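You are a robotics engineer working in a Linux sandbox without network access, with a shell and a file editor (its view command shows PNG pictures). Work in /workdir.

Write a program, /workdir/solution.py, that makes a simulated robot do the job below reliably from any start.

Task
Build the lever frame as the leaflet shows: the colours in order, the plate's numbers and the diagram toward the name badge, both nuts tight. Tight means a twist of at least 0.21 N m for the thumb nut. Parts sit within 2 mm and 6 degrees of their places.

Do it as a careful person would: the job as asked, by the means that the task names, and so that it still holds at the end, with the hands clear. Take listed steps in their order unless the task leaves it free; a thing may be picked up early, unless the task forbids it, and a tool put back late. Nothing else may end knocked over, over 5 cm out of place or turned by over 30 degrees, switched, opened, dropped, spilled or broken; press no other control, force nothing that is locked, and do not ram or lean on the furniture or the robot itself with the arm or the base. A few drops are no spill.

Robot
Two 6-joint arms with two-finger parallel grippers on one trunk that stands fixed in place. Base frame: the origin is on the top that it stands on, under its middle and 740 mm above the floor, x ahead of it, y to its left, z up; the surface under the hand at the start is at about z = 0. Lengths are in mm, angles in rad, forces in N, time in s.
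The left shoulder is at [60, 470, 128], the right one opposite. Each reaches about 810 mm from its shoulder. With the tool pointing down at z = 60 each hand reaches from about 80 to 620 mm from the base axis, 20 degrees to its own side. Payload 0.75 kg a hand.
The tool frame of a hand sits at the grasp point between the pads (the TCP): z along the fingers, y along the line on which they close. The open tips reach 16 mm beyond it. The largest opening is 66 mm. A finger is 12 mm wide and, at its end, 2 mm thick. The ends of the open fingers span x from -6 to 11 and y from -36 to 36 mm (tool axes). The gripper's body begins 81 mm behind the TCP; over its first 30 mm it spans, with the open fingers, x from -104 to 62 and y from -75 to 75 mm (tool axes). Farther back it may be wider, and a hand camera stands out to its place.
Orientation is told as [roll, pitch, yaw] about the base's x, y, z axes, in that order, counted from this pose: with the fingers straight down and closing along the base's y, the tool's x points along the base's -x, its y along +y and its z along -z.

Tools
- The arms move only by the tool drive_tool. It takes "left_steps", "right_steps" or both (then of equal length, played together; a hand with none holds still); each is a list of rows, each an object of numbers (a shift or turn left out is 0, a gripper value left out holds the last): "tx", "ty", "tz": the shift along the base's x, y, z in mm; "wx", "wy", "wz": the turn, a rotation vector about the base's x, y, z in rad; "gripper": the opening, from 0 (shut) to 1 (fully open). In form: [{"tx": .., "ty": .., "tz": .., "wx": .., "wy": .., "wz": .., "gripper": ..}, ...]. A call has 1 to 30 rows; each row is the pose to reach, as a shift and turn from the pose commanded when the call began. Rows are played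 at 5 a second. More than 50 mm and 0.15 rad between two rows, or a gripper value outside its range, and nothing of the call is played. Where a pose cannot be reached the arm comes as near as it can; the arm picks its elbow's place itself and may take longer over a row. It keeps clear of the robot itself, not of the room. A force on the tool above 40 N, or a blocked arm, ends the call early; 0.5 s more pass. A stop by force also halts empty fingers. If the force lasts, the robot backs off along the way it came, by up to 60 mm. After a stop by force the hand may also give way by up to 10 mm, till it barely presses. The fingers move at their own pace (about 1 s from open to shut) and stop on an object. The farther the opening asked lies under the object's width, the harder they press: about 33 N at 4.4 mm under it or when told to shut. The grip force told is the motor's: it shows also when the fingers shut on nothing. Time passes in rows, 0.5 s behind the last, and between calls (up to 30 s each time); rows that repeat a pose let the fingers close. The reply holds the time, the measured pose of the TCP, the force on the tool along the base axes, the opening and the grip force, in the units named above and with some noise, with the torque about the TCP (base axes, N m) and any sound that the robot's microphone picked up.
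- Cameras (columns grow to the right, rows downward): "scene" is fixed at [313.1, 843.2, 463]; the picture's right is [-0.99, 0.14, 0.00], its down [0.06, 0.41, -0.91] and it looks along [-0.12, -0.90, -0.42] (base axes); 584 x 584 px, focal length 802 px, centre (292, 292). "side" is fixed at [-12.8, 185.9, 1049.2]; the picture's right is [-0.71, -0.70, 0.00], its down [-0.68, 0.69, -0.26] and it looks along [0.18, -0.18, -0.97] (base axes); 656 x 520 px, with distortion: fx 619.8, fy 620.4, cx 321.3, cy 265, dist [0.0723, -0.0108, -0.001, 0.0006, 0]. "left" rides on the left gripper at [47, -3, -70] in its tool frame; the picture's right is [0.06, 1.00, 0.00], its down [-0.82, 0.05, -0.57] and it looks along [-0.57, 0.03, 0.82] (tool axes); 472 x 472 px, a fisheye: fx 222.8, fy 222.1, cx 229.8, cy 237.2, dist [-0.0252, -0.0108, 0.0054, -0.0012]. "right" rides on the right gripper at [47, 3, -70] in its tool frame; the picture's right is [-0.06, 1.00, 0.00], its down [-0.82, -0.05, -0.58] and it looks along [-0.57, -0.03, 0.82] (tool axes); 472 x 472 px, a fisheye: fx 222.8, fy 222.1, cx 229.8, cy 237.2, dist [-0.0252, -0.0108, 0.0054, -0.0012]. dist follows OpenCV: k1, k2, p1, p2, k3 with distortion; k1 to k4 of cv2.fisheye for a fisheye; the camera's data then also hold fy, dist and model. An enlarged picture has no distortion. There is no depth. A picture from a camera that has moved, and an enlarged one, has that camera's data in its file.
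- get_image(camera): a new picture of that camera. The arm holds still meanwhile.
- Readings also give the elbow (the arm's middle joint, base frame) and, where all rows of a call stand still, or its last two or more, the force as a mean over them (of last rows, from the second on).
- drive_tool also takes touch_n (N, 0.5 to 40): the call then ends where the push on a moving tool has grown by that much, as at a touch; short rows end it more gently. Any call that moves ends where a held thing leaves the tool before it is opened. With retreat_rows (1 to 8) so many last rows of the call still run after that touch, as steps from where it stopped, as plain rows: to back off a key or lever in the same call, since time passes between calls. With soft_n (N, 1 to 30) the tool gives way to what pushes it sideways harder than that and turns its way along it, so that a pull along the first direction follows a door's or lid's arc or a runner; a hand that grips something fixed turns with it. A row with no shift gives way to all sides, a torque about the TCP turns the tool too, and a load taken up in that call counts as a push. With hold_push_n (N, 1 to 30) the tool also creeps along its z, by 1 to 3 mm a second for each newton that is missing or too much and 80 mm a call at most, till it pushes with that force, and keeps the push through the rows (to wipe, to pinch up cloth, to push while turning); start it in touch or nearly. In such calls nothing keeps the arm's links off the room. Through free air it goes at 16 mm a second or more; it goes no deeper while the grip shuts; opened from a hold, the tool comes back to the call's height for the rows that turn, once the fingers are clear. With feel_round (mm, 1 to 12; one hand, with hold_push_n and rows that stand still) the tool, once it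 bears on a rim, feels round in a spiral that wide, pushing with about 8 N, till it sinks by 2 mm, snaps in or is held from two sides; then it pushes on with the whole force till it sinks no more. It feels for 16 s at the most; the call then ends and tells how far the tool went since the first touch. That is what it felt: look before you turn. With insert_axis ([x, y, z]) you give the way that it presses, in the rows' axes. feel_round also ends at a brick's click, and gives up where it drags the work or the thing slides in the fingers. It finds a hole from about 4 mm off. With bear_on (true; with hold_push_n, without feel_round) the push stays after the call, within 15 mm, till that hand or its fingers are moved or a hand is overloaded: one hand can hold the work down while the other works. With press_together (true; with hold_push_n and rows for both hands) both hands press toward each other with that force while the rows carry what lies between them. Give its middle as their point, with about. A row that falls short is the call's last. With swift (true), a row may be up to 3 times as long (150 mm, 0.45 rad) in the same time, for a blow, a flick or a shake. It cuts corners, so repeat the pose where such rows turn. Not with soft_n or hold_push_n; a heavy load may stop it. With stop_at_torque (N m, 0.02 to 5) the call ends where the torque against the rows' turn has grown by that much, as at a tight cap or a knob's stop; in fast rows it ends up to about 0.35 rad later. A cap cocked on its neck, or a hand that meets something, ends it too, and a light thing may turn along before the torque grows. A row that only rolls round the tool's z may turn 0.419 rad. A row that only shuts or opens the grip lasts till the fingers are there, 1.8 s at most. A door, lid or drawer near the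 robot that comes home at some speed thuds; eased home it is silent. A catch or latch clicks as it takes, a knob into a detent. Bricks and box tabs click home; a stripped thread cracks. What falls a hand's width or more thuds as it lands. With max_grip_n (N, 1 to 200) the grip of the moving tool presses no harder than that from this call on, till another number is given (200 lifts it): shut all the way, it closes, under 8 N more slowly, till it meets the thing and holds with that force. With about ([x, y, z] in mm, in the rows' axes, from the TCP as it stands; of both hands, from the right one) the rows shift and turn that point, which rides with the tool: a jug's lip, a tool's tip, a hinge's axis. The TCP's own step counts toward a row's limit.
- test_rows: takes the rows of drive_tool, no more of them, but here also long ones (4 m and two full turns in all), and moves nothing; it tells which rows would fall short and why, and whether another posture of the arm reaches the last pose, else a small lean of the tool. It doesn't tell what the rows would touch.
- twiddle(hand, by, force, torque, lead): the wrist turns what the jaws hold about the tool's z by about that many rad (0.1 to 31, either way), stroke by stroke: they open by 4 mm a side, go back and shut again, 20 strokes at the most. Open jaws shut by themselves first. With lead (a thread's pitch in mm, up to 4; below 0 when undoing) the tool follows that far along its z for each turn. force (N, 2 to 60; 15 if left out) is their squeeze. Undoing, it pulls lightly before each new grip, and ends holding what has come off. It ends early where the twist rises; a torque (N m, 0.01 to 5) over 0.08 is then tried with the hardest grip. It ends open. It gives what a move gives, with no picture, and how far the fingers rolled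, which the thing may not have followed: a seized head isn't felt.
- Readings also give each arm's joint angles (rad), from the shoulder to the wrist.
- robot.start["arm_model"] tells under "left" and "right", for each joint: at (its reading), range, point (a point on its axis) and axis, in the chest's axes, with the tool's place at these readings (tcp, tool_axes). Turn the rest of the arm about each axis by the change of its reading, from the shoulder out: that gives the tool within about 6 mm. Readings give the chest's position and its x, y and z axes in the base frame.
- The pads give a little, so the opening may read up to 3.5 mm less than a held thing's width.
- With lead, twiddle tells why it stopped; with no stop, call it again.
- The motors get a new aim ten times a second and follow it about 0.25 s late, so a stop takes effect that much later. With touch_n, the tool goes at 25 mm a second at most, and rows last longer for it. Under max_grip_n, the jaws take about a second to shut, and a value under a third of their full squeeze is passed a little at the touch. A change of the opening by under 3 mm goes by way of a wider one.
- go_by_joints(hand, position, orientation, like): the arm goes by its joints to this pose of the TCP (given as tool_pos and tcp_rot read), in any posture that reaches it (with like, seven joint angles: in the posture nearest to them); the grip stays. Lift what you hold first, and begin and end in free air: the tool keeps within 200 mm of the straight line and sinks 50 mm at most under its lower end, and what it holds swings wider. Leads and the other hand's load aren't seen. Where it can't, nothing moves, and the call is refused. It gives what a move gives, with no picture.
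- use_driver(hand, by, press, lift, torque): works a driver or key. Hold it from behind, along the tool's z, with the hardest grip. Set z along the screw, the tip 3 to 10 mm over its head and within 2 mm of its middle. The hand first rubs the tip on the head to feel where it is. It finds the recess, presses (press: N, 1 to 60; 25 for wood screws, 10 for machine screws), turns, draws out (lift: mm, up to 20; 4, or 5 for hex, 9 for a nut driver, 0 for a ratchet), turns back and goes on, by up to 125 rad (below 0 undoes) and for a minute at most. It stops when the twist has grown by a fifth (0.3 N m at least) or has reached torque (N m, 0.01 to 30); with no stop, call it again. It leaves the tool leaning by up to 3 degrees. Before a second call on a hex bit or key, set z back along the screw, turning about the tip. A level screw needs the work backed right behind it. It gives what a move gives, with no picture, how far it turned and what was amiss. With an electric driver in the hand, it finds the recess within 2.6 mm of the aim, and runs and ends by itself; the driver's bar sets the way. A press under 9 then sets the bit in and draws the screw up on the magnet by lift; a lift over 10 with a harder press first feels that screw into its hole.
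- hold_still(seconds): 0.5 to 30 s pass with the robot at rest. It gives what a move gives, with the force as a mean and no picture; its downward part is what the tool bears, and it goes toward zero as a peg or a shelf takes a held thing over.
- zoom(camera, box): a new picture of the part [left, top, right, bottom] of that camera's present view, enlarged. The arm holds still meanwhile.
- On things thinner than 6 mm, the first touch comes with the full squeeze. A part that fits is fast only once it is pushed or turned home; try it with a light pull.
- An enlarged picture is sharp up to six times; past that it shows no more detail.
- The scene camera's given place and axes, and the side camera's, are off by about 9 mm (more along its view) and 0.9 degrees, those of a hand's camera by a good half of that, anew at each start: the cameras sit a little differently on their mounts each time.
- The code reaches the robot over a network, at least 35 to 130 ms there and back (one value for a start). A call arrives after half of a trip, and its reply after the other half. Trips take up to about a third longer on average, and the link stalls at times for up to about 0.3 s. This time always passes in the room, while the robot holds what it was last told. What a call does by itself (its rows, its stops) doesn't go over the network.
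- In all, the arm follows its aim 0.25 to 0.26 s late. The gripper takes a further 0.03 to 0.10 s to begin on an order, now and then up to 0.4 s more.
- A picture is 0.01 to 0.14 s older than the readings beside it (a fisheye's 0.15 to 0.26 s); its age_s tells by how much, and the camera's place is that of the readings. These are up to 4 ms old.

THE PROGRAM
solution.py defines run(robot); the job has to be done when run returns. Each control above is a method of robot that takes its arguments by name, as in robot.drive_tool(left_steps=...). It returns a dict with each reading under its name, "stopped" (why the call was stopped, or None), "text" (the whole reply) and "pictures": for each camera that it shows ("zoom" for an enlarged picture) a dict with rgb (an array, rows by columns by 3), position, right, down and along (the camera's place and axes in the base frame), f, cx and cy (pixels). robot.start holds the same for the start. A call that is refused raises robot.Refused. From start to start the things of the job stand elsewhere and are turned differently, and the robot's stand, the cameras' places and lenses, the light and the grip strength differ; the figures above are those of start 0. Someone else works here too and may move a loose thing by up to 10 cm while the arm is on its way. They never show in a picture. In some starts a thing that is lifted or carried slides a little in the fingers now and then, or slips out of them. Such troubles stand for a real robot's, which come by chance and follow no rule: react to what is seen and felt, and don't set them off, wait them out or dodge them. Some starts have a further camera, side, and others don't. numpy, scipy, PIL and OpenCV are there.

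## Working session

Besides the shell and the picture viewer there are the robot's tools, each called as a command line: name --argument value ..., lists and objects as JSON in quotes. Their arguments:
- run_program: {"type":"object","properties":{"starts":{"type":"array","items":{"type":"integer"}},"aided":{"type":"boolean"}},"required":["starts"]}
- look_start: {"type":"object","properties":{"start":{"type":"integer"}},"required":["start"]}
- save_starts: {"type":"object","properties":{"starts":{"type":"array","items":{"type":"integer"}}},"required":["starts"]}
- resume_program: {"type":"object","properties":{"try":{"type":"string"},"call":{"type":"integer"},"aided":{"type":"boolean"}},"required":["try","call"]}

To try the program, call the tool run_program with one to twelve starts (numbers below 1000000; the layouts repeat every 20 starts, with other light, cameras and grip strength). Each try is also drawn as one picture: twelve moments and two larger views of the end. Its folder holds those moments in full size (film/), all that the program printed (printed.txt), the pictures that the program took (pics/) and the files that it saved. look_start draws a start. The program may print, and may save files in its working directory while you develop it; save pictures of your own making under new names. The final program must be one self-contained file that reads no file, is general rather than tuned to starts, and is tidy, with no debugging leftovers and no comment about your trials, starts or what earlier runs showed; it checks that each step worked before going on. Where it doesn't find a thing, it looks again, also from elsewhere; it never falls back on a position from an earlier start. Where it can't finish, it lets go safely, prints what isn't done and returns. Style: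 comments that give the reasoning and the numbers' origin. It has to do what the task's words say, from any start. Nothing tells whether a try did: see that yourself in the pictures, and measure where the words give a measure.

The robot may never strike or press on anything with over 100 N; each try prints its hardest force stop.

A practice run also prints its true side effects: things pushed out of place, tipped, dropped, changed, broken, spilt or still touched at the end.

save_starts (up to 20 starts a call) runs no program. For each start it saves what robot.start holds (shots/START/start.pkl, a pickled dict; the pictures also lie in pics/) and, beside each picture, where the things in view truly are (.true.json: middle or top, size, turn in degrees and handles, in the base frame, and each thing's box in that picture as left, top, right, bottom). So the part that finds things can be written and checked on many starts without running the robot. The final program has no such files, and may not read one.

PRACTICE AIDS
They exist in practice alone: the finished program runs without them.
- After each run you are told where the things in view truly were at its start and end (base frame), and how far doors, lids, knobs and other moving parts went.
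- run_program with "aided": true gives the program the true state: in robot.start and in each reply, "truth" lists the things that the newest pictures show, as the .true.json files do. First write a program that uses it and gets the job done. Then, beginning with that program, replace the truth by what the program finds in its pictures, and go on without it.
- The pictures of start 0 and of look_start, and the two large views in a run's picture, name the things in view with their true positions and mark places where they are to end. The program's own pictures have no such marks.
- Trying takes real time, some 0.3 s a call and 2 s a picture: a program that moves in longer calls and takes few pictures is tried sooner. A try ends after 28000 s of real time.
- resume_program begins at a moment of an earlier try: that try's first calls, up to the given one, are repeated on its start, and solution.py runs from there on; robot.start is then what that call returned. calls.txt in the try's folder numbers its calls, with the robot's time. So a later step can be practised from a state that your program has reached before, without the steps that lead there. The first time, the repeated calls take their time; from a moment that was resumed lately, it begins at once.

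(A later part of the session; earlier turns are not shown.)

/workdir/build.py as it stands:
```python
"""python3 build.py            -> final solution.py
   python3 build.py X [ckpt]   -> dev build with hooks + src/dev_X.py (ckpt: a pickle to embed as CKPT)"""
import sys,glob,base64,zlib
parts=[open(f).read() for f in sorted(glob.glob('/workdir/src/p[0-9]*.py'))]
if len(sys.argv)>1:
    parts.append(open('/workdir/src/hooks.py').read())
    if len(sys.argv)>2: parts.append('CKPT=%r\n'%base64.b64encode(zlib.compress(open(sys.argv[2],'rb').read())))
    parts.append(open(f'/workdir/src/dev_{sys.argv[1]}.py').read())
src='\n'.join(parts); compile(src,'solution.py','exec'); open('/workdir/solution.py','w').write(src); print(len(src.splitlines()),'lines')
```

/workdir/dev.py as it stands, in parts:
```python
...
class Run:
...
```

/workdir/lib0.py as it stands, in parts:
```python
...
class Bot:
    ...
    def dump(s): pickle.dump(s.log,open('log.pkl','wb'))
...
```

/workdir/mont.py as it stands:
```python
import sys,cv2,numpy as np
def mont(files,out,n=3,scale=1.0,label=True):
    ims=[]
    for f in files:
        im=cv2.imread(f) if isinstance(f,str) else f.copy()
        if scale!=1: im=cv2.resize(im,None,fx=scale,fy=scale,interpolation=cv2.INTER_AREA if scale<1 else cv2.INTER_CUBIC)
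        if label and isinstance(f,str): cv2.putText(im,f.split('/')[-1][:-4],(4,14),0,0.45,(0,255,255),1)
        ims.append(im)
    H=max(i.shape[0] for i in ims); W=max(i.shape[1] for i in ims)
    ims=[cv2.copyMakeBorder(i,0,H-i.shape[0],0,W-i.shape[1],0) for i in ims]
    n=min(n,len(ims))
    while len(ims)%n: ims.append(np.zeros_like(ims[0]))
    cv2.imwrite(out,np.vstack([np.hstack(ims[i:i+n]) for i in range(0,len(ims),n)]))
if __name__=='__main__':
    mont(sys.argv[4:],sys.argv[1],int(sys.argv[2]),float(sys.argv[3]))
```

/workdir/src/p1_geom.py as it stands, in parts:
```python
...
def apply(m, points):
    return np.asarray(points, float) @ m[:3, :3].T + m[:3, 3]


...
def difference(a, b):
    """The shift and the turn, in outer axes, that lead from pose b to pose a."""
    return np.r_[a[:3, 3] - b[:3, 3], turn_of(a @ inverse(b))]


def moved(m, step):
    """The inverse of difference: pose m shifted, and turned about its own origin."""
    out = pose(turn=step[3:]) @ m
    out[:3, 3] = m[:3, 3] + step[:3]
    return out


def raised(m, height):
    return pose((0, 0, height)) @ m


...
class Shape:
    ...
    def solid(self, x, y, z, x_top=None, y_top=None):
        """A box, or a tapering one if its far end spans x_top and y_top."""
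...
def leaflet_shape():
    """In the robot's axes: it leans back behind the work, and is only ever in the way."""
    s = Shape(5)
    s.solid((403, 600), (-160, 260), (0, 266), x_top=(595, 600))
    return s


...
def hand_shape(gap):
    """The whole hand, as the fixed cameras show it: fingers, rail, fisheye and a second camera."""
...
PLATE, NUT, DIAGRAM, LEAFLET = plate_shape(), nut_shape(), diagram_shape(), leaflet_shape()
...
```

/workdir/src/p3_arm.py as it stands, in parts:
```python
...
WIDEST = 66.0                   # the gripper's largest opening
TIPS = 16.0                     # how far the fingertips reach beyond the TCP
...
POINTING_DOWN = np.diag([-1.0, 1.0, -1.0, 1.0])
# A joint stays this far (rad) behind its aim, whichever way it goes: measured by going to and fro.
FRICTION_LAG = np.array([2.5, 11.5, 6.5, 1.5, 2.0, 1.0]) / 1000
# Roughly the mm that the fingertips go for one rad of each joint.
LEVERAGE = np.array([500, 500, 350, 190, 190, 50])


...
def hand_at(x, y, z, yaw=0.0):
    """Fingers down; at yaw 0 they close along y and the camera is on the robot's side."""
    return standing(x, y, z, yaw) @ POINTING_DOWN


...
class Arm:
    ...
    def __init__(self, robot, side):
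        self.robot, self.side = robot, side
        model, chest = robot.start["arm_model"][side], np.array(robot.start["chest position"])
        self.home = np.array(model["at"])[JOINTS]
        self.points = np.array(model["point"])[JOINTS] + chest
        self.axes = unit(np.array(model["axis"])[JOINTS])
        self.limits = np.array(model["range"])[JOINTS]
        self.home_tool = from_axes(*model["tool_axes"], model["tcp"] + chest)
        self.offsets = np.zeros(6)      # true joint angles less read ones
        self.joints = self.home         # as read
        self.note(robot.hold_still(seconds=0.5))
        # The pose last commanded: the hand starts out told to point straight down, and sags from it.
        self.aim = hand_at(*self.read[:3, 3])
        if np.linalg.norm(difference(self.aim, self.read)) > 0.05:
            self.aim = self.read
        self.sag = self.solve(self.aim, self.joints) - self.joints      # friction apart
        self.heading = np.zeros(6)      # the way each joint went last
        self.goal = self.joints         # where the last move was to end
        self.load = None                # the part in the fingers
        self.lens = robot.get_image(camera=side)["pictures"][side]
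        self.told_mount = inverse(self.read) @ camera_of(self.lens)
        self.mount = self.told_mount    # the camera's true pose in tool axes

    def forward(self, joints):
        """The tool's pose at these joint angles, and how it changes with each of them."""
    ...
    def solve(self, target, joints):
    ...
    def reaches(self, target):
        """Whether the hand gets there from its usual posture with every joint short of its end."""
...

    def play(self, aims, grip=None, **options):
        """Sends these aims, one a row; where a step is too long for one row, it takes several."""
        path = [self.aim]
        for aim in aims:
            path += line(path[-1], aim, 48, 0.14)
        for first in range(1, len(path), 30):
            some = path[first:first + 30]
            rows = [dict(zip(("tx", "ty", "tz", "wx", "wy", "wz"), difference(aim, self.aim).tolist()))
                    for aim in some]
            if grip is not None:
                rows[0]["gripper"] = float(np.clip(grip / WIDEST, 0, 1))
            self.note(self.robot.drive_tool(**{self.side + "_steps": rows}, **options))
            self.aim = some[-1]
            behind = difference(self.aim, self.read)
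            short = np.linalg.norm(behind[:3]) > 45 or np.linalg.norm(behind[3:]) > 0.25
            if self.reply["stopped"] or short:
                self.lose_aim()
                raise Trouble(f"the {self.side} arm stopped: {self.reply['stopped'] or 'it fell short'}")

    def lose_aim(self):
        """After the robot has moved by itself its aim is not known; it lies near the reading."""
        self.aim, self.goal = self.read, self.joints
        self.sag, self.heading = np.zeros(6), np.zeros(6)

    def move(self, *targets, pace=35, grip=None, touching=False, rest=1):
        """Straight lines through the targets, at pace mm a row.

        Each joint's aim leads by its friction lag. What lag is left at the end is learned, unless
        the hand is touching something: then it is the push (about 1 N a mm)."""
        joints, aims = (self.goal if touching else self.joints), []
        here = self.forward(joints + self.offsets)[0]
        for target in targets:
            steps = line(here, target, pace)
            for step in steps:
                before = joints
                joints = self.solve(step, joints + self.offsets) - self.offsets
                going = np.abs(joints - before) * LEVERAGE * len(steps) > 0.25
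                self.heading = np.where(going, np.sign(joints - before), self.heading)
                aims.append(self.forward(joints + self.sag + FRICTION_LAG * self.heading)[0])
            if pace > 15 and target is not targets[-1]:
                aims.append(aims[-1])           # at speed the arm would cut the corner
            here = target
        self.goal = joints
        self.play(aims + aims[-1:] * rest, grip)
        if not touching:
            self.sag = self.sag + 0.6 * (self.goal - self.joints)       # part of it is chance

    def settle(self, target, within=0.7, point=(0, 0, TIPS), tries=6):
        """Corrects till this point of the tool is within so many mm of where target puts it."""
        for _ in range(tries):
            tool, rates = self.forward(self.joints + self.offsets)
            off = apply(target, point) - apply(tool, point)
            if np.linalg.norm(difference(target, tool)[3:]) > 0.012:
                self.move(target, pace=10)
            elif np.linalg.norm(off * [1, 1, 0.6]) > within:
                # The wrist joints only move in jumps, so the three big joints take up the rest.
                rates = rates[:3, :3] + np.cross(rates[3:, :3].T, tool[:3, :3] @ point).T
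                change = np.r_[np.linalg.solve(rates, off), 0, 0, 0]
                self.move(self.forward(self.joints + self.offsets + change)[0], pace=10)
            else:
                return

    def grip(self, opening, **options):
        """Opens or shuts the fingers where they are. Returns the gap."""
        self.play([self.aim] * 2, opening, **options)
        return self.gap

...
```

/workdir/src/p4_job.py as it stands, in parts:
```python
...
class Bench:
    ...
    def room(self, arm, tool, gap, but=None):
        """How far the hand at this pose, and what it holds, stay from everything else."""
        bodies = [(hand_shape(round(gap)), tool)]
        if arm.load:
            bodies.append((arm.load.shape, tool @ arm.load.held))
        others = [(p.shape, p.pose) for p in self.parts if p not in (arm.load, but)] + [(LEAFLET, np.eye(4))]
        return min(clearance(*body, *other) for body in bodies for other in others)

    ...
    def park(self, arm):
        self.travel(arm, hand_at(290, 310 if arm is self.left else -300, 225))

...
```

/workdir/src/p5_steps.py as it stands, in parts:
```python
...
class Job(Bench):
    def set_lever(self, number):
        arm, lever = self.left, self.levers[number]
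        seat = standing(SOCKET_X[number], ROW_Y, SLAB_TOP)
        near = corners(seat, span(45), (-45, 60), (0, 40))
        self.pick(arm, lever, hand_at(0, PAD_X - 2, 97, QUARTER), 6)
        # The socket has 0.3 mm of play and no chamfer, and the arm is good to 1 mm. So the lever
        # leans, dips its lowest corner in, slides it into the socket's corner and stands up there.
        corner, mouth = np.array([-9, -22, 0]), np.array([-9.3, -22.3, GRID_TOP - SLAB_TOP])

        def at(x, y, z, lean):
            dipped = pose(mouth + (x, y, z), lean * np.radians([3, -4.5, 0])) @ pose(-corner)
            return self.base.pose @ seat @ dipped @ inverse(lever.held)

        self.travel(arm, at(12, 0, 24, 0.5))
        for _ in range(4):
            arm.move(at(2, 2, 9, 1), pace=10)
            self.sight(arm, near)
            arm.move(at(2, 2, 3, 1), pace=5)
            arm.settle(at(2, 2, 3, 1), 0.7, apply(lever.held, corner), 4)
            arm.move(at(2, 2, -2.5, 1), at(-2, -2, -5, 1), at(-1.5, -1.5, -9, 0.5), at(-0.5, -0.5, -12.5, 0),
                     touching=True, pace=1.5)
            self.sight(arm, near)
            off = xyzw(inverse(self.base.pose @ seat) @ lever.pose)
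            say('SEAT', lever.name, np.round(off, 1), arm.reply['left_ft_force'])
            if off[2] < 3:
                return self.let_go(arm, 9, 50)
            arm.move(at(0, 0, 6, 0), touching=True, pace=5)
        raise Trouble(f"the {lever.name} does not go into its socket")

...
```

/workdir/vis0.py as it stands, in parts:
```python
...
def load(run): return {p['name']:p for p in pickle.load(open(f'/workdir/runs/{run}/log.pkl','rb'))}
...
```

```bash
cd /workdir && python3 - <<'E'
p='src/p3_arm.py'; s=open(p).read()
s=s.replace('''# A joint stays this far (rad) behind its aim, whichever way it goes: measured by going to and fro.
FRICTION_LAG = np.array([2.5, 11.5, 6.5, 1.5, 2.0, 1.0]) / 1000
''','''# A joint stays this far (rad) behind its aim, whichever way it goes: measured by going to and fro.
# The shoulder's lag, and its droop under the arm's weight, grow with the reach; these are for 400 mm.
FRICTION_LAG = np.array([2.5, 11.5, 5.5, 1.5, 2.0, 1.0]) / 1000
DROOP = np.array([0, -35, 0, 0, 0, 0]) / 1000
''')
s=s.replace('''        self.sag = self.solve(self.aim, self.joints) - self.joints      # friction apart
        self.heading = np.zeros(6)      # the way each joint went last
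''','''        self.heading = np.zeros(6)      # the way each joint went last
        self.sag, self.drag = np.zeros(6), np.zeros(6)      # what is learned beyond droop and lag
        self.sag = self.solve(self.aim, self.joints) - self.joints - self.lead(self.joints)
''')
s=s.replace('''    def play(self, aims''','''    def lead(self, joints):
        """How far each joint's aim must lie from these angles for it to come to rest on them."""
        reach = np.linalg.norm((apply(self.forward(joints)[0], (0, 0, -110)) - self.points[1])[:2]) / 400
        lag = FRICTION_LAG * [1, reach, 1, 1, 1, 1] + self.drag
        return self.sag + DROOP * reach + lag * self.heading

    def play(self, aims''')
s=s.replace('''        self.sag, self.heading = np.zeros(6), np.zeros(6)
''','''        self.heading = np.zeros(6)
        self.sag = self.sag - self.lead(self.joints)
''')
s=s.replace("aims.append(self.forward(joints + self.sag + FRICTION_LAG * self.heading)[0])","aims.append(self.forward(joints + self.lead(joints))[0])")
s=s.replace('''        if not touching:
            self.sag = self.sag + 0.6 * (self.goal - self.joints)       # part of it is chance
''','''        if touching:
            return
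        missed = self.goal - self.joints        # part of it is chance, so only part is made up for
        if pace > 10:
            self.sag, self.drag = self.sag + 0.5 * missed, 0.5 * self.drag
        else:
            self.sag = self.sag + 0.35 * missed
            self.drag = np.clip(self.drag + 0.35 * missed * self.heading, -FRICTION_LAG, FRICTION_LAG)
''')
old=s[s.index('    def settle('):s.index('    def grip(')]
new='''    def settle(self, target, within=0.7, point=(0, 0, TIPS), height=1.5, tries=8):
        """Corrects till this point of the tool is where target puts it: sideways, and in height."""
        for _ in range(tries):
            tool, rates = self.forward(self.joints + self.offsets)
            off = apply(target, point) - apply(tool, point)
            if np.linalg.norm(difference(target, tool)[3:]) > 0.015:
                self.move(target, pace=10)
            elif np.linalg.norm(off[:2]) > within or abs(off[2]) > height:
                # The wrist joints only move in jumps, so the big joints take up the rest; and the
                # shoulder, which jumps too, is left alone if the others keep the height well enough.
                rates = rates[:3, :3] + np.cross(rates[3:, :3].T, tool[:3, :3] @ point).T
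                change = np.zeros(6)
                change[[0, 2]] = np.linalg.lstsq(rates[:2, [0, 2]], off[:2], rcond=None)[0]
                if abs(off[2] - rates[2] @ change[:3]) > 0.8 * height:
                    change[:3] = np.linalg.solve(rates, off)
                self.move(self.forward(self.joints + self.offsets + change)[0], pace=10)
            else:
                return

'''
s=s.replace(old,new)
open(p,'w').write(s)
E
cat > src/dev_settle.py <<'E'
def experiment(robot):
    job = Job(robot); rng = np.random.default_rng(0); job.park(job.right); job.park(job.left)
    for a, sg in ((job.left, 1), (job.right, -1)):
        R = []
        for i in range(12):
            T = hand_at(rng.uniform(200, 290), sg * rng.uniform(-30, 200), rng.uniform(110, 170), rng.uniform(-1.5, .5) * sg)
            if not a.reaches(raised(T, 20)): continue
            a.move(raised(T, 20), rest=2); e0 = difference(a.tool, raised(T, 20))[:3]; a.move(T, pace=5); row = []
            for k in range(8):
                e = apply(a.tool, (0, 0, 50)) - apply(T, (0, 0, 50)); row.append(f'{np.hypot(*e[:2]):.1f}/{e[2]:.1f}'); n = robot.n
                a.settle(T, .5, (0, 0, 50), tries=1)
                if robot.n == n: break
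            print(a.side[0], np.round(e0), *row)
        job.park(a)
E
sed -i 's/arm.settle(at(2, 2, 3, 1), 0.7, apply(lever.held, corner), 4)/arm.settle(at(2, 2, 3, 1), 0.8, apply(lever.held, corner))/' src/p5_steps.py
python3 build.py settle
```

```text
1232 lines
```

run_program --starts '[16,12]' --aided true

```text
start 16: the program ran to its end; ended at 207 s after 161 calls; force stops 0; side effects: none; picture: runs/015_start16/film.png
truly, at the start (base frame, mm): lever frame base middle [286.0, 68.0, 36.0], turned -85.0 degrees; yellow signal lever middle [317.0, 326.0, 67.0], turned -95.0 degrees; red signal lever middle [236.0, 389.0, 67.0], turned -95.0 degrees; blue signal lever middle [312.0, 270.0, 67.0], turned -95.0 degrees; black signal lever middle [231.0, 333.0, 67.0], turned -95.0 degrees; brown signal lever middle [321.0, 382.0, 67.0], turned -95.0 degrees; white signal lever middle [227.0, 277.0, 67.0], turned -95.0 degrees; slotted plate middle [285.0, -277.0, 21.0], turned -89.0 degrees; spacer pillar middle [202.0, -164.0, 23.0], turned -89.0 degrees; spacer pillar middle [203.0, -214.0, 23.0], turned -89.0 degrees; track diagram middle [375.0, -275.0, 60.0], turned -89.0 degrees; thumb nut middle [209.0, -319.0, 13.0], turned 91.0 degrees; thumb nut middle [210.0, -384.0, 13.0], turned 91.0 degrees; lever frame leaflet middle [493.0, 63.0, 133.0], turned -89.0 degrees; lever board middle [274.0, 330.0, 7.0], turned -95.0 degrees; fittings board middle [290.0, -277.0, 10.0], turned -89.0 degrees
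truly, at the end (base frame, mm): lever frame base middle [286.0, 68.0, 36.0], turned -85.0 degrees; yellow signal lever middle [317.0, 326.0, 67.0], turned -95.0 degrees; red signal lever middle [236.0, 389.0, 67.0], turned -95.0 degrees; blue signal lever middle [312.0, 270.0, 67.0], turned -95.0 degrees; black signal lever middle [231.0, 333.0, 67.0], turned -95.0 degrees; brown signal lever middle [321.0, 382.0, 67.0], turned -95.0 degrees; white signal lever middle [227.0, 277.0, 67.0], turned -95.0 degrees; slotted plate middle [285.0, -277.0, 21.0], turned -89.0 degrees; spacer pillar middle [202.0, -164.0, 23.0], turned -89.0 degrees; spacer pillar middle [203.0, -214.0, 23.0], turned -89.0 degrees; track diagram middle [375.0, -275.0, 60.0], turned -89.0 degrees; thumb nut middle [209.0, -319.0, 13.0], turned 91.0 degrees; thumb nut middle [210.0, -384.0, 13.0], turned 91.0 degrees; fittings board middle [290.0, -277.0, 10.0], turned -89.0 degrees; lever board middle [274.0, 330.0, 7.0], turned -95.0 degrees; lever frame leaflet middle [493.0, 63.0, 133.0], turned -89.0 degrees
l [-1.  4. -1.] 2.2/0.8 0.2/-2.2 1.1/1.4 1.7/0.7 1.8/0.7 1.0/0.4 0.6/-0.7 0.3/-0.9
l [-0.  0.  4.] 1.6/-0.2 1.6/-1.8 1.2/-1.7 1.1/-1.7 1.0/-1.6 0.5/-1.6 0.6/0.7 1.2/3.3
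l [ 1. -2. -2.] 0.8/1.0 0.4/0.0
l [-1. -3.  1.] 0.4/1.1
l [1. 5. 1.] 1.0/1.1 1.5/-1.9 1.2/-1.8 0.4/-2.2 0.3/-1.3
l [-1. -2.  1.] 1.1/-1.4 0.6/-0.0 1.1/2.7 0.7/-0.4 0.9/-2.9 0.6/-1.3 1.8/-0.7 1.8/0.3
l [ 2. -1.  1.] 1.5/-1.1 1.5/-0.2 1.2/-0.1 0.2/0.6
l [1. 0. 2.] 1.6/1.6 1.3/-1.1 1.2/-1.8 0.7/-0.5 0.9/0.7 0.2/0.8
l [-0. -0. -3.] 2.2/0.9 2.2/-2.1 1.3/-1.8 0.4/-1.0
l [-1. -1. -0.] 1.0/1.3 0.9/-0.6 0.9/-0.7 0.7/0.9 0.8/1.0 0.7/1.2 0.6/1.2 0.5/1.3
l [-4.  0.  2.] 1.5/0.9 1.2/0.5 0.8/-0.4 2.0/0.0 1.8/0.5 1.2/0.3 0.5/0.7
l [-2.  1. -3.] 1.2/0.5 0.4/-0.8
r [-0. -2. -1.] 2.2/0.5 0.9/-0.6 0.6/-0.5 0.1/-0.5
r [-1.  1.  2.] 0.3/3.8 0.9/-0.4 0.3/-0.5
r [-1. -0. -1.] 1.4/-0.1 0.9/-0.4 0.9/-0.3 0.7/-0.3 0.2/-0.1
r [-4.  1.  1.] 0.9/-0.1 0.2/-2.0 2.0/-0.5 1.6/-0.2 2.5/4.7 2.3/0.7 1.2/0.3 0.5/-0.5
r [-1.  1. -0.] 3.0/0.6 1.9/-2.4 1.2/-2.3 1.1/2.2 2.3/-0.2 2.2/-1.0 1.7/0.3 1.5/0.4
r [-0.  1. -1.] 2.0/2.5 0.9/-1.1 0.6/-0.9 2.2/3.9 1.2/1.2 1.2/-0.1 0.7/-0.7 0.7/-0.1
r [-1. -1. -0.] 0.8/1.0 1.4/-2.0 1.1/-1.9 1.6/-1.5 0.1/-0.9
r [ 0. -0.  1.] 1.5/-0.5 0.6/0.2 0.9/0.2 0.6/-0.9 0.6/-1.0 0.5/-1.1
r [-2. -1. -0.] 0.9/0.8 0.7/-0.5 0.4/-0.6
r [-1.  2.  1.] 2.9/0.1 1.3/-1.1 0.2/-0.8
r [-1.  1.  1.] 0.4/-0.2
r [-1.  3. -0.] 0.8/0.9 1.2/-0.4 0.7/-1.4 1.1/-0.1 0.8/1.5 1.2/-0.1 0.2/0.0
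calls 161 time 206.7 real 190

start 12: the program ran to its end; ended at 216 s after 167 calls; force stops 0; side effects: none; picture: runs/015_start12/film.png
truly, at the start (base frame, mm): lever frame base middle [292.0, 59.0, 36.0], turned -76.0 degrees; yellow signal lever middle [323.0, 330.0, 67.0], turned -90.0 degrees; red signal lever middle [237.0, 386.0, 67.0], turned -90.0 degrees; blue signal lever middle [323.0, 274.0, 67.0], turned -90.0 degrees; black signal lever middle [237.0, 330.0, 67.0], turned -90.0 degrees; brown signal lever middle [323.0, 386.0, 67.0], turned -90.0 degrees; white signal lever middle [237.0, 274.0, 67.0], turned -90.0 degrees; slotted plate middle [282.0, -286.0, 21.0], turned -93.0 degrees; spacer pillar middle [209.0, -167.0, 23.0], turned -93.0 degrees; spacer pillar middle [206.0, -217.0, 23.0], turned -93.0 degrees; track diagram middle [372.0, -291.0, 60.0], turned -93.0 degrees; thumb nut middle [203.0, -322.0, 13.0], turned 87.0 degrees; thumb nut middle [199.0, -387.0, 13.0], turned 87.0 degrees; lever frame leaflet middle [516.0, 36.0, 133.0], turned -93.0 degrees; fittings board middle [287.0, -287.0, 10.0], turned -93.0 degrees; lever board middle [280.0, 330.0, 7.0], turned -90.0 degrees
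truly, at the end (base frame, mm): lever frame base middle [292.0, 59.0, 36.0], turned -76.0 degrees; yellow signal lever middle [323.0, 330.0, 67.0], turned -90.0 degrees; red signal lever middle [237.0, 386.0, 67.0], turned -90.0 degrees; blue signal lever middle [323.0, 274.0, 67.0], turned -90.0 degrees; black signal lever middle [237.0, 330.0, 67.0], turned -90.0 degrees; brown signal lever middle [323.0, 386.0, 67.0], turned -90.0 degrees; white signal lever middle [237.0, 274.0, 67.0], turned -90.0 degrees; slotted plate middle [282.0, -286.0, 21.0], turned -93.0 degrees; spacer pillar middle [209.0, -167.0, 23.0], turned -93.0 degrees; spacer pillar middle [206.0, -217.0, 23.0], turned -93.0 degrees; track diagram middle [372.0, -291.0, 60.0], turned -93.0 degrees; thumb nut middle [203.0, -322.0, 13.0], turned 87.0 degrees; thumb nut middle [199.0, -387.0, 13.0], turned 87.0 degrees; fittings board middle [287.0, -287.0, 10.0], turned -93.0 degrees; lever board middle [280.0, 330.0, 7.0], turned -90.0 degrees; lever frame leaflet middle [516.0, 36.0, 133.0], turned -93.0 degrees
l [-1.  1. -3.] 0.7/1.0 1.8/0.6 1.8/0.4 1.9/0.2 1.4/0.1 1.1/-0.2 0.8/0.0 0.6/0.1
l [ 1. -1.  1.] 1.4/1.6 0.2/0.3
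l [2. 1. 0.] 1.7/0.2 0.3/-1.8 0.9/0.1 0.4/1.0
l [ 1. -2.  3.] 0.4/1.3
l [-3.  3. -2.] 1.4/1.3 1.6/-1.6 1.3/-0.8 1.1/-0.9 0.7/0.8 0.9/1.1 0.5/-0.1 0.7/-0.3
l [-0. -2.  1.] 1.4/-0.2 0.9/-1.4 0.6/-1.2 0.6/-0.9 0.6/-0.7 0.6/-0.4 0.6/0.1 0.6/0.5
l [ 2. -2. -0.] 1.3/0.5 1.5/-0.1 1.9/1.7 1.9/1.2 1.9/0.5 1.1/-0.7 0.9/-0.5 1.1/-2.9
l [1. 0. 1.] 1.2/1.4 0.3/0.1
l [-1. -0. -0.] 0.7/-0.4 2.0/-0.9 2.7/-0.6 0.7/-0.4 0.5/-0.5 0.6/0.3 0.8/0.1 0.5/0.7
l [ 1. -0. -2.] 1.0/0.5 0.4/0.3
l [-1. -2.  2.] 0.8/0.2 0.6/-1.6 0.4/-1.6 1.0/0.7 0.6/1.2 2.4/0.3 2.2/0.5 1.4/0.3
l [-1. -1. -4.] 1.5/1.2 0.2/0.4
r [ 1. -1. -2.] 1.7/1.5 1.9/-1.6 1.0/-0.9 0.5/-0.7
r [-1.  2.  4.] 0.8/1.6 0.5/1.9 0.4/0.4
r [ 1.  2. -2.] 3.7/0.4 3.7/-1.6 2.3/-2.7 1.4/-2.1 0.6/-1.0 0.6/-0.8 2.2/-3.5 0.9/2.3
r [-3.  3. -1.] 0.4/0.6
r [1. 1. 0.] 1.5/0.8 1.3/0.6 1.1/-0.6 1.0/-1.6 0.7/-1.5 1.0/-1.2 1.1/-0.3 0.6/1.0
r [ 1. -1.  3.] 0.7/0.9 0.3/-1.5 0.6/-1.3 0.9/2.0 0.8/2.2 0.6/-1.8 1.2/-1.8 1.9/2.1
r [ 1. -1.  0.] 1.6/-0.6 1.6/-1.2 1.9/-1.6 1.7/-1.7 0.7/0.0 0.4/0.3
r [ 0.  0. -0.] 0.3/1.2
r [-2.  1. -0.] 0.6/0.6 0.8/-0.1 0.7/-0.9 0.7/-1.1 0.7/-1.4 0.9/-1.2 1.2/0.6 1.2/0.8
r [ 0.  1. -1.] 1.2/0.1 0.5/1.0
r [-1.  0. -1.] 1.7/3.1 1.5/0.7 1.1/-0.4 1.9/1.4 0.4/-0.4 1.0/-1.5 0.8/-0.1 1.0/-1.3
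r [-2.  2. -0.] 2.2/-0.6 2.3/-1.2 1.2/-0.8 0.9/-0.5 0.5/-0.2 0.3/0.7
calls 167 time 215.7 real 204
```

```bash
cd /workdir && cat > t13.py <<'E'
from dev import *
np.set_printoptions(precision=1,suppress=True,linewidth=220)
r=Run('015_start12'); seqs=[]
for m in r.moves:
    if m['k'].get('pace',35)>10: seqs.append([])
    seqs[-1].append(m)
for s in [s for s in seqs if len(s)>8][:5]:
    q0=s[1]['joints']; print()
    for j in(0,1,2,4): print(j,' '.join(f"{(m['aim'][j]-q0[j])*1e3:6.1f}>{(m['joints'][j]-q0[j])*1e3:5.1f}({(m['goal'][j]-q0[j])*1e3:4.0f})" for m in s[1:]))
E
python3 t13.py
```

```text
0   -2.6>  0.0(  -0)   -8.7> -5.2(  -1)   -4.0> -5.3(  -2)   -1.3> -5.2(  -2)    1.5> -0.9(  -1)    3.8>  0.9(   1)    3.4>  1.7(   1)    3.7>  1.9(   2)    3.5>  1.9(   2)
1   -3.6>  0.0(   0)   -3.8> -0.7(  -0)   -4.0> -0.9(  -1)   -4.0>  0.3(  -1)   -3.7> -1.1(   0)   -4.1>  1.0(  -1)   -3.5>  1.2(   1)   -3.4>  1.8(   1)   -3.3>  1.6(   2)
2   18.8>  0.0(   3)   18.5>  2.6(   1)   19.5>  3.5(   3)   19.8>  2.3(   4)   18.9>  4.9(   2)    6.8>  2.4(   2)    3.6>  1.4(  -1)    1.8>  0.1(  -1)    0.2> -0.5(  -2)
4  -26.4>  0.0(  -3)  -25.5> -2.8(  -0)  -26.3> -3.6(  -3)  -26.6> -1.6(  -4)  -26.0> -1.3(  -2)  -25.9>  1.6(  -1)  -25.0>  1.8(   2)  -25.0>  2.5(   2)  -24.8>  2.4(   2)

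0   -3.0>  0.0(  -1)    3.6>  4.6(   2)   -0.9>  4.5(   2)   -3.0> -0.8(   2)    1.3> -0.5(   1)    2.4> -0.3(   1)    3.8>  0.1(   2)    4.6>  0.6(   1)    4.7>  1.0(   1)
1   -0.6>  0.0(   2)    5.0>  5.3(   6)    4.7>  7.5(   5)  -20.7>  4.8(   4)  -20.5>  0.2(   5)  -21.8> -0.8(   0)  -22.1> -0.5(  -1)  -22.0> -1.0(  -1)  -22.1> -1.8(  -1)
2   22.8>  0.0(   2)    6.1>  2.1(  -5)    4.4> -3.9(  -2)   20.6>  0.5(  -2)    6.4>  1.5(  -1)    7.6>  1.9(   2)   23.8>  5.6(   3)   24.4>  6.9(   5)   10.4>  7.4(   5)
4  -33.1>  0.0(  -7)  -30.5> -3.8(  -0)  -31.6> -3.5(  -4)  -31.5> -4.3(  -4)  -31.8> -7.4(  -4)  -32.7> -8.7(  -7)  -33.1>-11.7(  -9)  -34.1>-10.8( -12)  -33.8>-12.0( -11)

0   -0.4>  0.0(   4)    4.4>  1.1(   3)    5.6>  2.4(   3)    5.5>  4.0(   2)    1.7>  3.8(   3)    0.9>  3.8(   3)    0.1>  1.4(   3)    4.5>  2.1(   3)    5.7>  3.4(   3)
1  -29.0>  0.0(   2)  -29.5> -2.5(  -0)  -30.2> -0.9(  -2)  -29.8> -1.4(  -1)  -29.9> -3.0(  -1)  -30.4> -2.7(  -3)  -30.3> -3.0(  -3)  -30.4> -3.8(  -3)  -30.6> -4.4(  -4)
2   17.4>  0.0(  -4)   20.0>  8.1(   1)   15.7>  4.8(   7)   13.0>  4.7(   3)   11.9>  6.6(   3)   11.6>  5.1(   5)   10.5>  3.9(   4)   10.0>  4.0(   3)    9.9>  0.3(   4)
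4  -17.5>  0.0(   6)  -20.1> -5.6(  -0)  -23.8> -1.2(  -6)  -22.5> -1.5(  -1)  -22.6> -3.6(  -2)  -23.2> -2.4(  -4)  -22.8> -1.8(  -2)  -22.6> -2.0(  -2)  -22.7>  0.6(  -2)

0    0.1>  0.0(   2)    5.7>  6.2(   3)    2.5>  5.0(   3)   -1.1>  3.5(   1)   -3.5>  3.1(   0)   -5.0>  1.5(   1)   -5.6> -0.8(   1)    1.2> -1.4(   1)    1.5> -0.7(  -0)
1  -30.4>  0.0(  -1)  -30.1> -2.6(  -0)  -30.8> -7.3(  -3)  -10.9> -5.8(  -4)   -6.0> -3.7(  -0)   -2.0> -0.6(   1)   -2.5>  2.7(  -1)   -1.6>  2.2(   3)  -26.9> -0.3(  -2)
2   26.1>  0.0(   4)   24.6>  5.9(  -0)   19.0>  7.2(   5)   28.6>  6.4(   8)   14.8>  5.6(   2)    9.7>  4.9(  -0)    7.3> -0.7(   1)   23.0>  8.0(   1)   12.2>  7.8(   5)
4  -28.9>  0.0(  -4)  -27.7> -5.3(  -0)  -29.3> -8.9(  -5)  -30.3> -2.8(  -9)  -28.5> -0.0(  -3)  -27.7> -1.4(  -0)  -28.1> -2.0(  -1)  -28.3> -5.4(  -2)  -29.3> -7.6(  -5)

0   -5.2>  0.0(  -1)   -5.2> -2.2(  -0)    1.1> -1.3(  -1)    1.5>  0.2(  -1)   -4.2> -2.1(  -1)    0.1> -1.5(  -1)    0.8> -1.3(  -1)    1.4> -1.6(  -0)    2.5> -1.7(  -0)
1    2.2>  0.0(  -3)    3.0>  1.0(  -0)  -24.7>-13.5(  -7)   -6.1>-13.8(  -8)   -7.7>-12.5( -14)    2.4> -4.2(  -3)    2.0> -3.2(  -4)    2.2> -2.6(  -3)    2.4> -2.2(  -3)
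2   21.9>  0.0(   2)    4.3>  0.4(  -2)   28.2> 17.9(   7)   14.0> 17.5(   9)   14.6> 16.3(  16)    0.5>  3.0(   2)   18.3>  2.3(   5)   -2.1> -0.5(   0)   -2.0> -1.3(  -0)
4  -31.7>  0.0(  -5)  -30.2>-10.9(  -0)  -34.4>-13.8( -11)  -36.3>-21.5( -14)  -41.3>-21.5( -21)  -24.7> -8.2(  -5)  -25.7> -2.3(  -8)  -23.0> -2.0(  -2)  -22.8> -1.5(  -2)
```

```bash
cd /workdir && cat > t14.py <<'E'
from dev import *
np.set_printoptions(precision=2,suppress=True,linewidth=220)
r=Run('015_start12'); R=[o for n,name,k,o in r.replies if 12<n<70]
for key,sc in(('right_tool_pos',1),('right_tcp_rot',1e3),('right_joint angles',1e3),('right_elbow',1)):
    X=np.array([o[key] for o in R])*sc; print(key,X.std(0),X[0])
print(R[0].keys())
S=pickle.load(open('shots/0/start.pkl','rb')); p=S['pictures']['left']; print({k:v for k,v in p.items() if k!='rgb'})
E
python3 t14.py
```

```text
right_tool_pos [0.18 0.21 0.11] [ 288.  -301.2  222.9]
right_tcp_rot [0.42 0.   0.51] [-5. 12.  2.]
right_joint angles [0.42 0.86 0.   0.97 0.93 0.37 1.  ] [ 635. -241.    0. 1848.    3. 1546.  634.]
right_elbow [0.96 0.82 1.01] [  46.1 -477.4  434.1]
dict_keys(['stopped', 'text', 'time', 'left_tool_pos', 'left_tcp_rot', 'left_ft_force', 'left_ft_torque', 'left_finger_gap', 'left_grasp_force', 'left_joint angles', 'left_elbow', 'right_tool_pos', 'right_tcp_rot', 'right_ft_force', 'right_ft_torque', 'right_finger_gap', 'right_grasp_force', 'right_joint angles', 'right_elbow', "left joints allow a turn about the tool's z of", 'chest position', 'chest axes'])
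{'position': array([320.8, 194.9, 287.8]), 'right': array([-0.06,  1.  ,  0.01]), 'down': array([0.82, 0.04, 0.57]), 'along': array([ 0.56,  0.04, -0.82]), 'f': 222.8, 'cx': 229.8, 'cy': 237.2, 'fy': 222.1, 'dist': array([-0.03, -0.01,  0.01, -0.  ]), 'model': 'fisheye', 'age_s': 0.19}
```

```bash
cd /workdir && cat > src/dev_small.py <<'E'
def experiment(robot):
    job = Job(robot); a = job.right; a.move(hand_at(270, 0, 170, 1.5), rest=4); out = {}
    def series(name, step, n, detour=None):
        q0, a0, R = a.joints, a.solve(a.aim, a.joints), []
        for s in [1] * n + [-1] * n:
            aim = moved(a.aim, s * np.array(step, float))
            a.play(([moved(aim, np.array(detour, float))] if detour else []) + [aim, aim]); R.append((a.solve(a.aim, a.joints) - a0, a.joints - q0))
        out[name] = np.array(R) * 1e3
    series('roll', (0, 0, 0, 0, 0, .002), 10); series('pitch', (0, 0, 0, .002, 0, 0), 10); series('x', (.6, 0, 0, 0, 0, 0), 12); series('z', (0, 0, 1.2, 0, 0, 0), 14)
    series('roll+', (0, 0, 0, 0, 0, .002), 6, (0, 0, 0, 0, 0, .06)); series('x+', (.6, 0, 0, 0, 0, 0), 12, (0, 0, 0, 0, 0, .06))
    pickle.dump(out, open('series.pkl', 'wb'))
E
python3 build.py small
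```

```text
1229 lines
```

run_program --starts '[12]' --aided true

```text
start 12: the program ran to its end; ended at 6 s after 5 calls; force stops 0; side effects: none; picture: runs/016_start12/film.png
truly, at the start (base frame, mm): lever frame base middle [292.0, 59.0, 36.0], turned -76.0 degrees; yellow signal lever middle [323.0, 330.0, 67.0], turned -90.0 degrees; red signal lever middle [237.0, 386.0, 67.0], turned -90.0 degrees; blue signal lever middle [323.0, 274.0, 67.0], turned -90.0 degrees; black signal lever middle [237.0, 330.0, 67.0], turned -90.0 degrees; brown signal lever middle [323.0, 386.0, 67.0], turned -90.0 degrees; white signal lever middle [237.0, 274.0, 67.0], turned -90.0 degrees; slotted plate middle [282.0, -286.0, 21.0], turned -93.0 degrees; spacer pillar middle [209.0, -167.0, 23.0], turned -93.0 degrees; spacer pillar middle [206.0, -217.0, 23.0], turned -93.0 degrees; track diagram middle [372.0, -291.0, 60.0], turned -93.0 degrees; thumb nut middle [203.0, -322.0, 13.0], turned 87.0 degrees; thumb nut middle [199.0, -387.0, 13.0], turned 87.0 degrees; lever frame leaflet middle [516.0, 36.0, 133.0], turned -93.0 degrees; fittings board middle [287.0, -287.0, 10.0], turned -93.0 degrees; lever board middle [280.0, 330.0, 7.0], turned -90.0 degrees
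truly, at the end (base frame, mm): lever frame base middle [292.0, 59.0, 36.0], turned -76.0 degrees; yellow signal lever middle [323.0, 330.0, 67.0], turned -90.0 degrees; red signal lever middle [237.0, 386.0, 67.0], turned -90.0 degrees; blue signal lever middle [323.0, 274.0, 67.0], turned -90.0 degrees; black signal lever middle [237.0, 330.0, 67.0], turned -90.0 degrees; brown signal lever middle [323.0, 386.0, 67.0], turned -90.0 degrees; white signal lever middle [237.0, 274.0, 67.0], turned -90.0 degrees; slotted plate middle [282.0, -286.0, 21.0], turned -93.0 degrees; spacer pillar middle [209.0, -167.0, 23.0], turned -93.0 degrees; spacer pillar middle [206.0, -217.0, 23.0], turned -93.0 degrees; track diagram middle [372.0, -291.0, 60.0], turned -93.0 degrees; thumb nut middle [203.0, -322.0, 13.0], turned 87.0 degrees; thumb nut middle [199.0, -387.0, 13.0], turned 87.0 degrees; lever frame leaflet middle [516.0, 36.0, 133.0], turned -93.0 degrees; lever board middle [280.0, 330.0, 7.0], turned -90.0 degrees; fittings board middle [287.0, -287.0, 10.0], turned -93.0 degrees
Traceback (most recent call last):
  File "solution.py", line 1169, in move
    try: return _move(self, *a, **k)
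                ~~~~~^^^^^^^^^^^^^^^
  File "solution.py", line 733, in move
    self.play(aims + aims[-1:] * rest, grip)
    ~~~~~~~~~^^^^^^^^^^^^^^^^^^^^^^^^^^^^^^^
  File "solution.py", line 706, in play
    raise Trouble(f"the {self.side} arm stopped: {self.reply['stopped'] or 'it fell short'}")
<run_path>.Trouble: the right arm stopped: stopped in row 16 (right hand): the arm was blocked (hand on the other arm); the commanded pose is now the measured one
calls 5 time 5.9 real 8
```

```bash
cd /workdir && python3 - <<'E'
import pickle,glob,numpy as np
o=pickle.load(open(sorted(glob.glob('runs/*/series.pkl'))[-1],'rb'))
for k,js in(('roll',(5,)),('pitch',(2,4)),('x',(0,2,5)),('z',(1,2,4)),('roll+',(5,)),('x+',(0,5))):
    print(k)
    for j in js: print(' a',j,' '.join(f'{x:4.0f}' for x in o[k][:,0,j])); print(' q',j,' '.join(f'{x:4.0f}' for x in o[k][:,1,j]))
E
```

```text
Traceback (most recent call last):
  File "<stdin>", line 2, in <module>
IndexError: list index out of range
```

```bash
cd /workdir && python3 - <<'E'
p='src/p4_job.py'; s=open(p).read()
s=s.replace("""        others = [(p.shape, p.pose) for p in self.parts if p not in (arm.load, but)] + [(LEAFLET, np.eye(4))]
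""","""        other = self.right if arm is self.left else self.left
        others = [(p.shape, p.pose) for p in self.parts if p not in (arm.load, but)]
        others += [(LEAFLET, np.eye(4)), (hand_shape(WIDEST), other.read)]
""")
open(p,'w').write(s)
p='src/p1_geom.py'; s=open(p).read()
s=s.replace("s.solid((403, 600), (-160, 260), (0, 266), x_top=(595, 600))","s.solid((390, 600), (-180, 280), (0, 266), x_top=(582, 600))")
open(p,'w').write(s)
E
sed -i 's/a = job.right; a.move/a = job.right; job.park(job.left); a.move/' src/dev_small.py; python3 build.py small
```

```text
1231 lines
```

run_program --starts '[12]' --aided true

```text
start 12: the program ran to its end; ended at 141 s after 134 calls; force stops 0; side effects: none; picture: runs/017_start12/film.png
truly, at the start (base frame, mm): lever frame base middle [292.0, 59.0, 36.0], turned -76.0 degrees; yellow signal lever middle [323.0, 330.0, 67.0], turned -90.0 degrees; red signal lever middle [237.0, 386.0, 67.0], turned -90.0 degrees; blue signal lever middle [323.0, 274.0, 67.0], turned -90.0 degrees; black signal lever middle [237.0, 330.0, 67.0], turned -90.0 degrees; brown signal lever middle [323.0, 386.0, 67.0], turned -90.0 degrees; white signal lever middle [237.0, 274.0, 67.0], turned -90.0 degrees; slotted plate middle [282.0, -286.0, 21.0], turned -93.0 degrees; spacer pillar middle [209.0, -167.0, 23.0], turned -93.0 degrees; spacer pillar middle [206.0, -217.0, 23.0], turned -93.0 degrees; track diagram middle [372.0, -291.0, 60.0], turned -93.0 degrees; thumb nut middle [203.0, -322.0, 13.0], turned 87.0 degrees; thumb nut middle [199.0, -387.0, 13.0], turned 87.0 degrees; lever frame leaflet middle [516.0, 36.0, 133.0], turned -93.0 degrees; fittings board middle [287.0, -287.0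, 10.0], turned -93.0 degrees; lever board middle [280.0, 330.0, 7.0], turned -90.0 degrees
truly, at the end (base frame, mm): lever frame base middle [292.0, 59.0, 36.0], turned -76.0 degrees; yellow signal lever middle [323.0, 330.0, 67.0], turned -90.0 degrees; red signal lever middle [237.0, 386.0, 67.0], turned -90.0 degrees; blue signal lever middle [323.0, 274.0, 67.0], turned -90.0 degrees; black signal lever middle [237.0, 330.0, 67.0], turned -90.0 degrees; brown signal lever middle [323.0, 386.0, 67.0], turned -90.0 degrees; white signal lever middle [237.0, 274.0, 67.0], turned -90.0 degrees; slotted plate middle [282.0, -286.0, 21.0], turned -93.0 degrees; spacer pillar middle [209.0, -167.0, 23.0], turned -93.0 degrees; spacer pillar middle [206.0, -217.0, 23.0], turned -93.0 degrees; track diagram middle [372.0, -291.0, 60.0], turned -93.0 degrees; thumb nut middle [203.0, -322.0, 13.0], turned 87.0 degrees; thumb nut middle [199.0, -387.0, 13.0], turned 87.0 degrees; lever board middle [280.0, 330.0, 7.0], turned -90.0 degrees; lever frame leaflet middle [516.0, 36.0, 133.0], turned -93.0 degrees; fittings board middle [287.0, -287.0, 10.0], turned -93.0 degrees
calls 134 time 141.1 real 146
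```

```bash
cd /workdir && cat > t15.py <<'E'
import pickle,glob,numpy as np
o=pickle.load(open(sorted(glob.glob('runs/*/series.pkl'))[-1],'rb'))
for k,js in(('roll',(5,)),('pitch',(2,4)),('x',(0,2,5)),('z',(1,2,4)),('roll+',(5,)),('x+',(0,5))):
    print(k)
    for j in js: print(' a',j,' '.join(f'{x:3.0f}' for x in o[k][:,0,j])); print(' q',j,' '.join(f'{x:3.0f}' for x in o[k][:,1,j]))
E
python3 t15.py
```

```text
roll
 a 5  -2  -4  -6  -8 -10 -12 -14 -16 -18 -20 -18 -16 -14 -12 -10  -8  -6  -4  -2   0
 q 5   0  -2  -2  -2  -9  -9  -9 -14 -14 -17 -17 -17 -16 -16 -16 -16  -9  -9  -9  -9
pitch
 a 2   3   6   9  12  16  19  22  25  28  31  28  25  22  19  16  12   9   6   3   0
 q 2   0   0   7   8  11  11  10   9  11  12  14  14  13  13  14   9  11  10  10   3
 a 4  -3  -6  -9 -13 -16 -19 -22 -25 -28 -31 -28 -25 -22 -19 -16 -13  -9  -6  -3  -0
 q 4   0  -0  -9  -8 -10 -10 -10 -11 -15 -14 -16 -16 -16 -16 -16  -7  -9  -9  -8  -1
x
 a 0  -1  -2  -3  -4  -5  -6  -7  -8 -10 -11 -12 -13 -12 -11 -10  -8  -7  -6  -5  -4  -3  -2  -1  -0
 q 0  -0  -0  -0  -0  -3  -3  -4  -7  -7  -8 -10 -10 -10 -10 -10 -10  -9  -8  -5  -5  -5  -5  -5  -3
 a 2  -2  -4  -6  -8 -11 -13 -15 -17 -19 -21 -24 -26 -24 -21 -19 -17 -15 -13 -11  -8  -6  -4  -2  -0
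 q 2  -1  -2  -2  -3  -9 -10 -12 -15 -23 -24 -27 -27 -27 -27 -27 -24 -28 -26 -24 -24 -22 -22 -22 -16
 a 5  -1  -2  -3  -4  -5  -6  -7  -8 -10 -11 -12 -13 -12 -11 -10  -8  -7  -6  -5  -4  -3  -2  -1   0
 q 5  -0  -0  -0  -0  -3  -3  -4  -7  -7  -7 -10 -10 -10 -10 -10 -10 -10 -10  -7  -7  -7  -6  -6  -5
z
 a 1   0   1   1   2   3   3   4   5   5   6   7   8   8   9   8   8   7   6   5   5   4   3   3   2   1   1   0   0
 q 1   0   1   1   1  -1   1   2   0   1   1  -0  -0   0   0   0   0   1   2   0   1   2   1  -1  -0   1   0  -0   0
 a 2  -5 -10 -15 -20 -25 -30 -35 -40 -45 -50 -56 -61 -67 -72 -67 -61 -56 -50 -45 -40 -35 -30 -25 -20 -15 -10  -5  -0
 q 2   0  -3  -6 -11 -13 -22 -31 -35 -43 -46 -45 -45 -46 -57 -57 -56 -58 -48 -38 -38 -39 -31 -16 -16 -17 -15  -7   2
 a 4   4   9  13  18  22  26  31  35  40  45  49  54  58  63  58  54  49  45  40  35  31  26  22  18  13   9   4   0
 q 4   0   6  11  16  18  25  32  35  39  44  44  44  47  54  54  53  54  46  37  36  36  29  19  17  15  12   6  -2
roll+
 a 5  -2  -4  -6  -8 -10 -12 -10  -8  -6  -4  -2   0
 q 5  -8  -8  -5  -8 -12 -13 -13 -12  -5  -7   1  -4
x+
 a 0  -1  -2  -3  -4  -5  -6  -7  -8 -10 -11 -12 -13 -12 -11 -10  -8  -7  -6  -5  -4  -3  -2  -1  -0
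 q 0  -0   1  -1  -3  -2  -4  -4  -4  -7  -8  -8 -12 -12 -12 -11 -11 -10 -10  -8  -6  -3  -2  -2  -1
 a 5  -1  -2  -3  -4  -5  -6  -7  -8 -10 -11 -12 -13 -12 -11 -10  -8  -7  -6  -5  -4  -3  -2  -1  -0
 q 5   0   3   1   4   2  -3  -5  -7  -9 -11  -7 -10 -10  -6  -7  -5  -8  -5  -2  -5  -2   2   2   5
```

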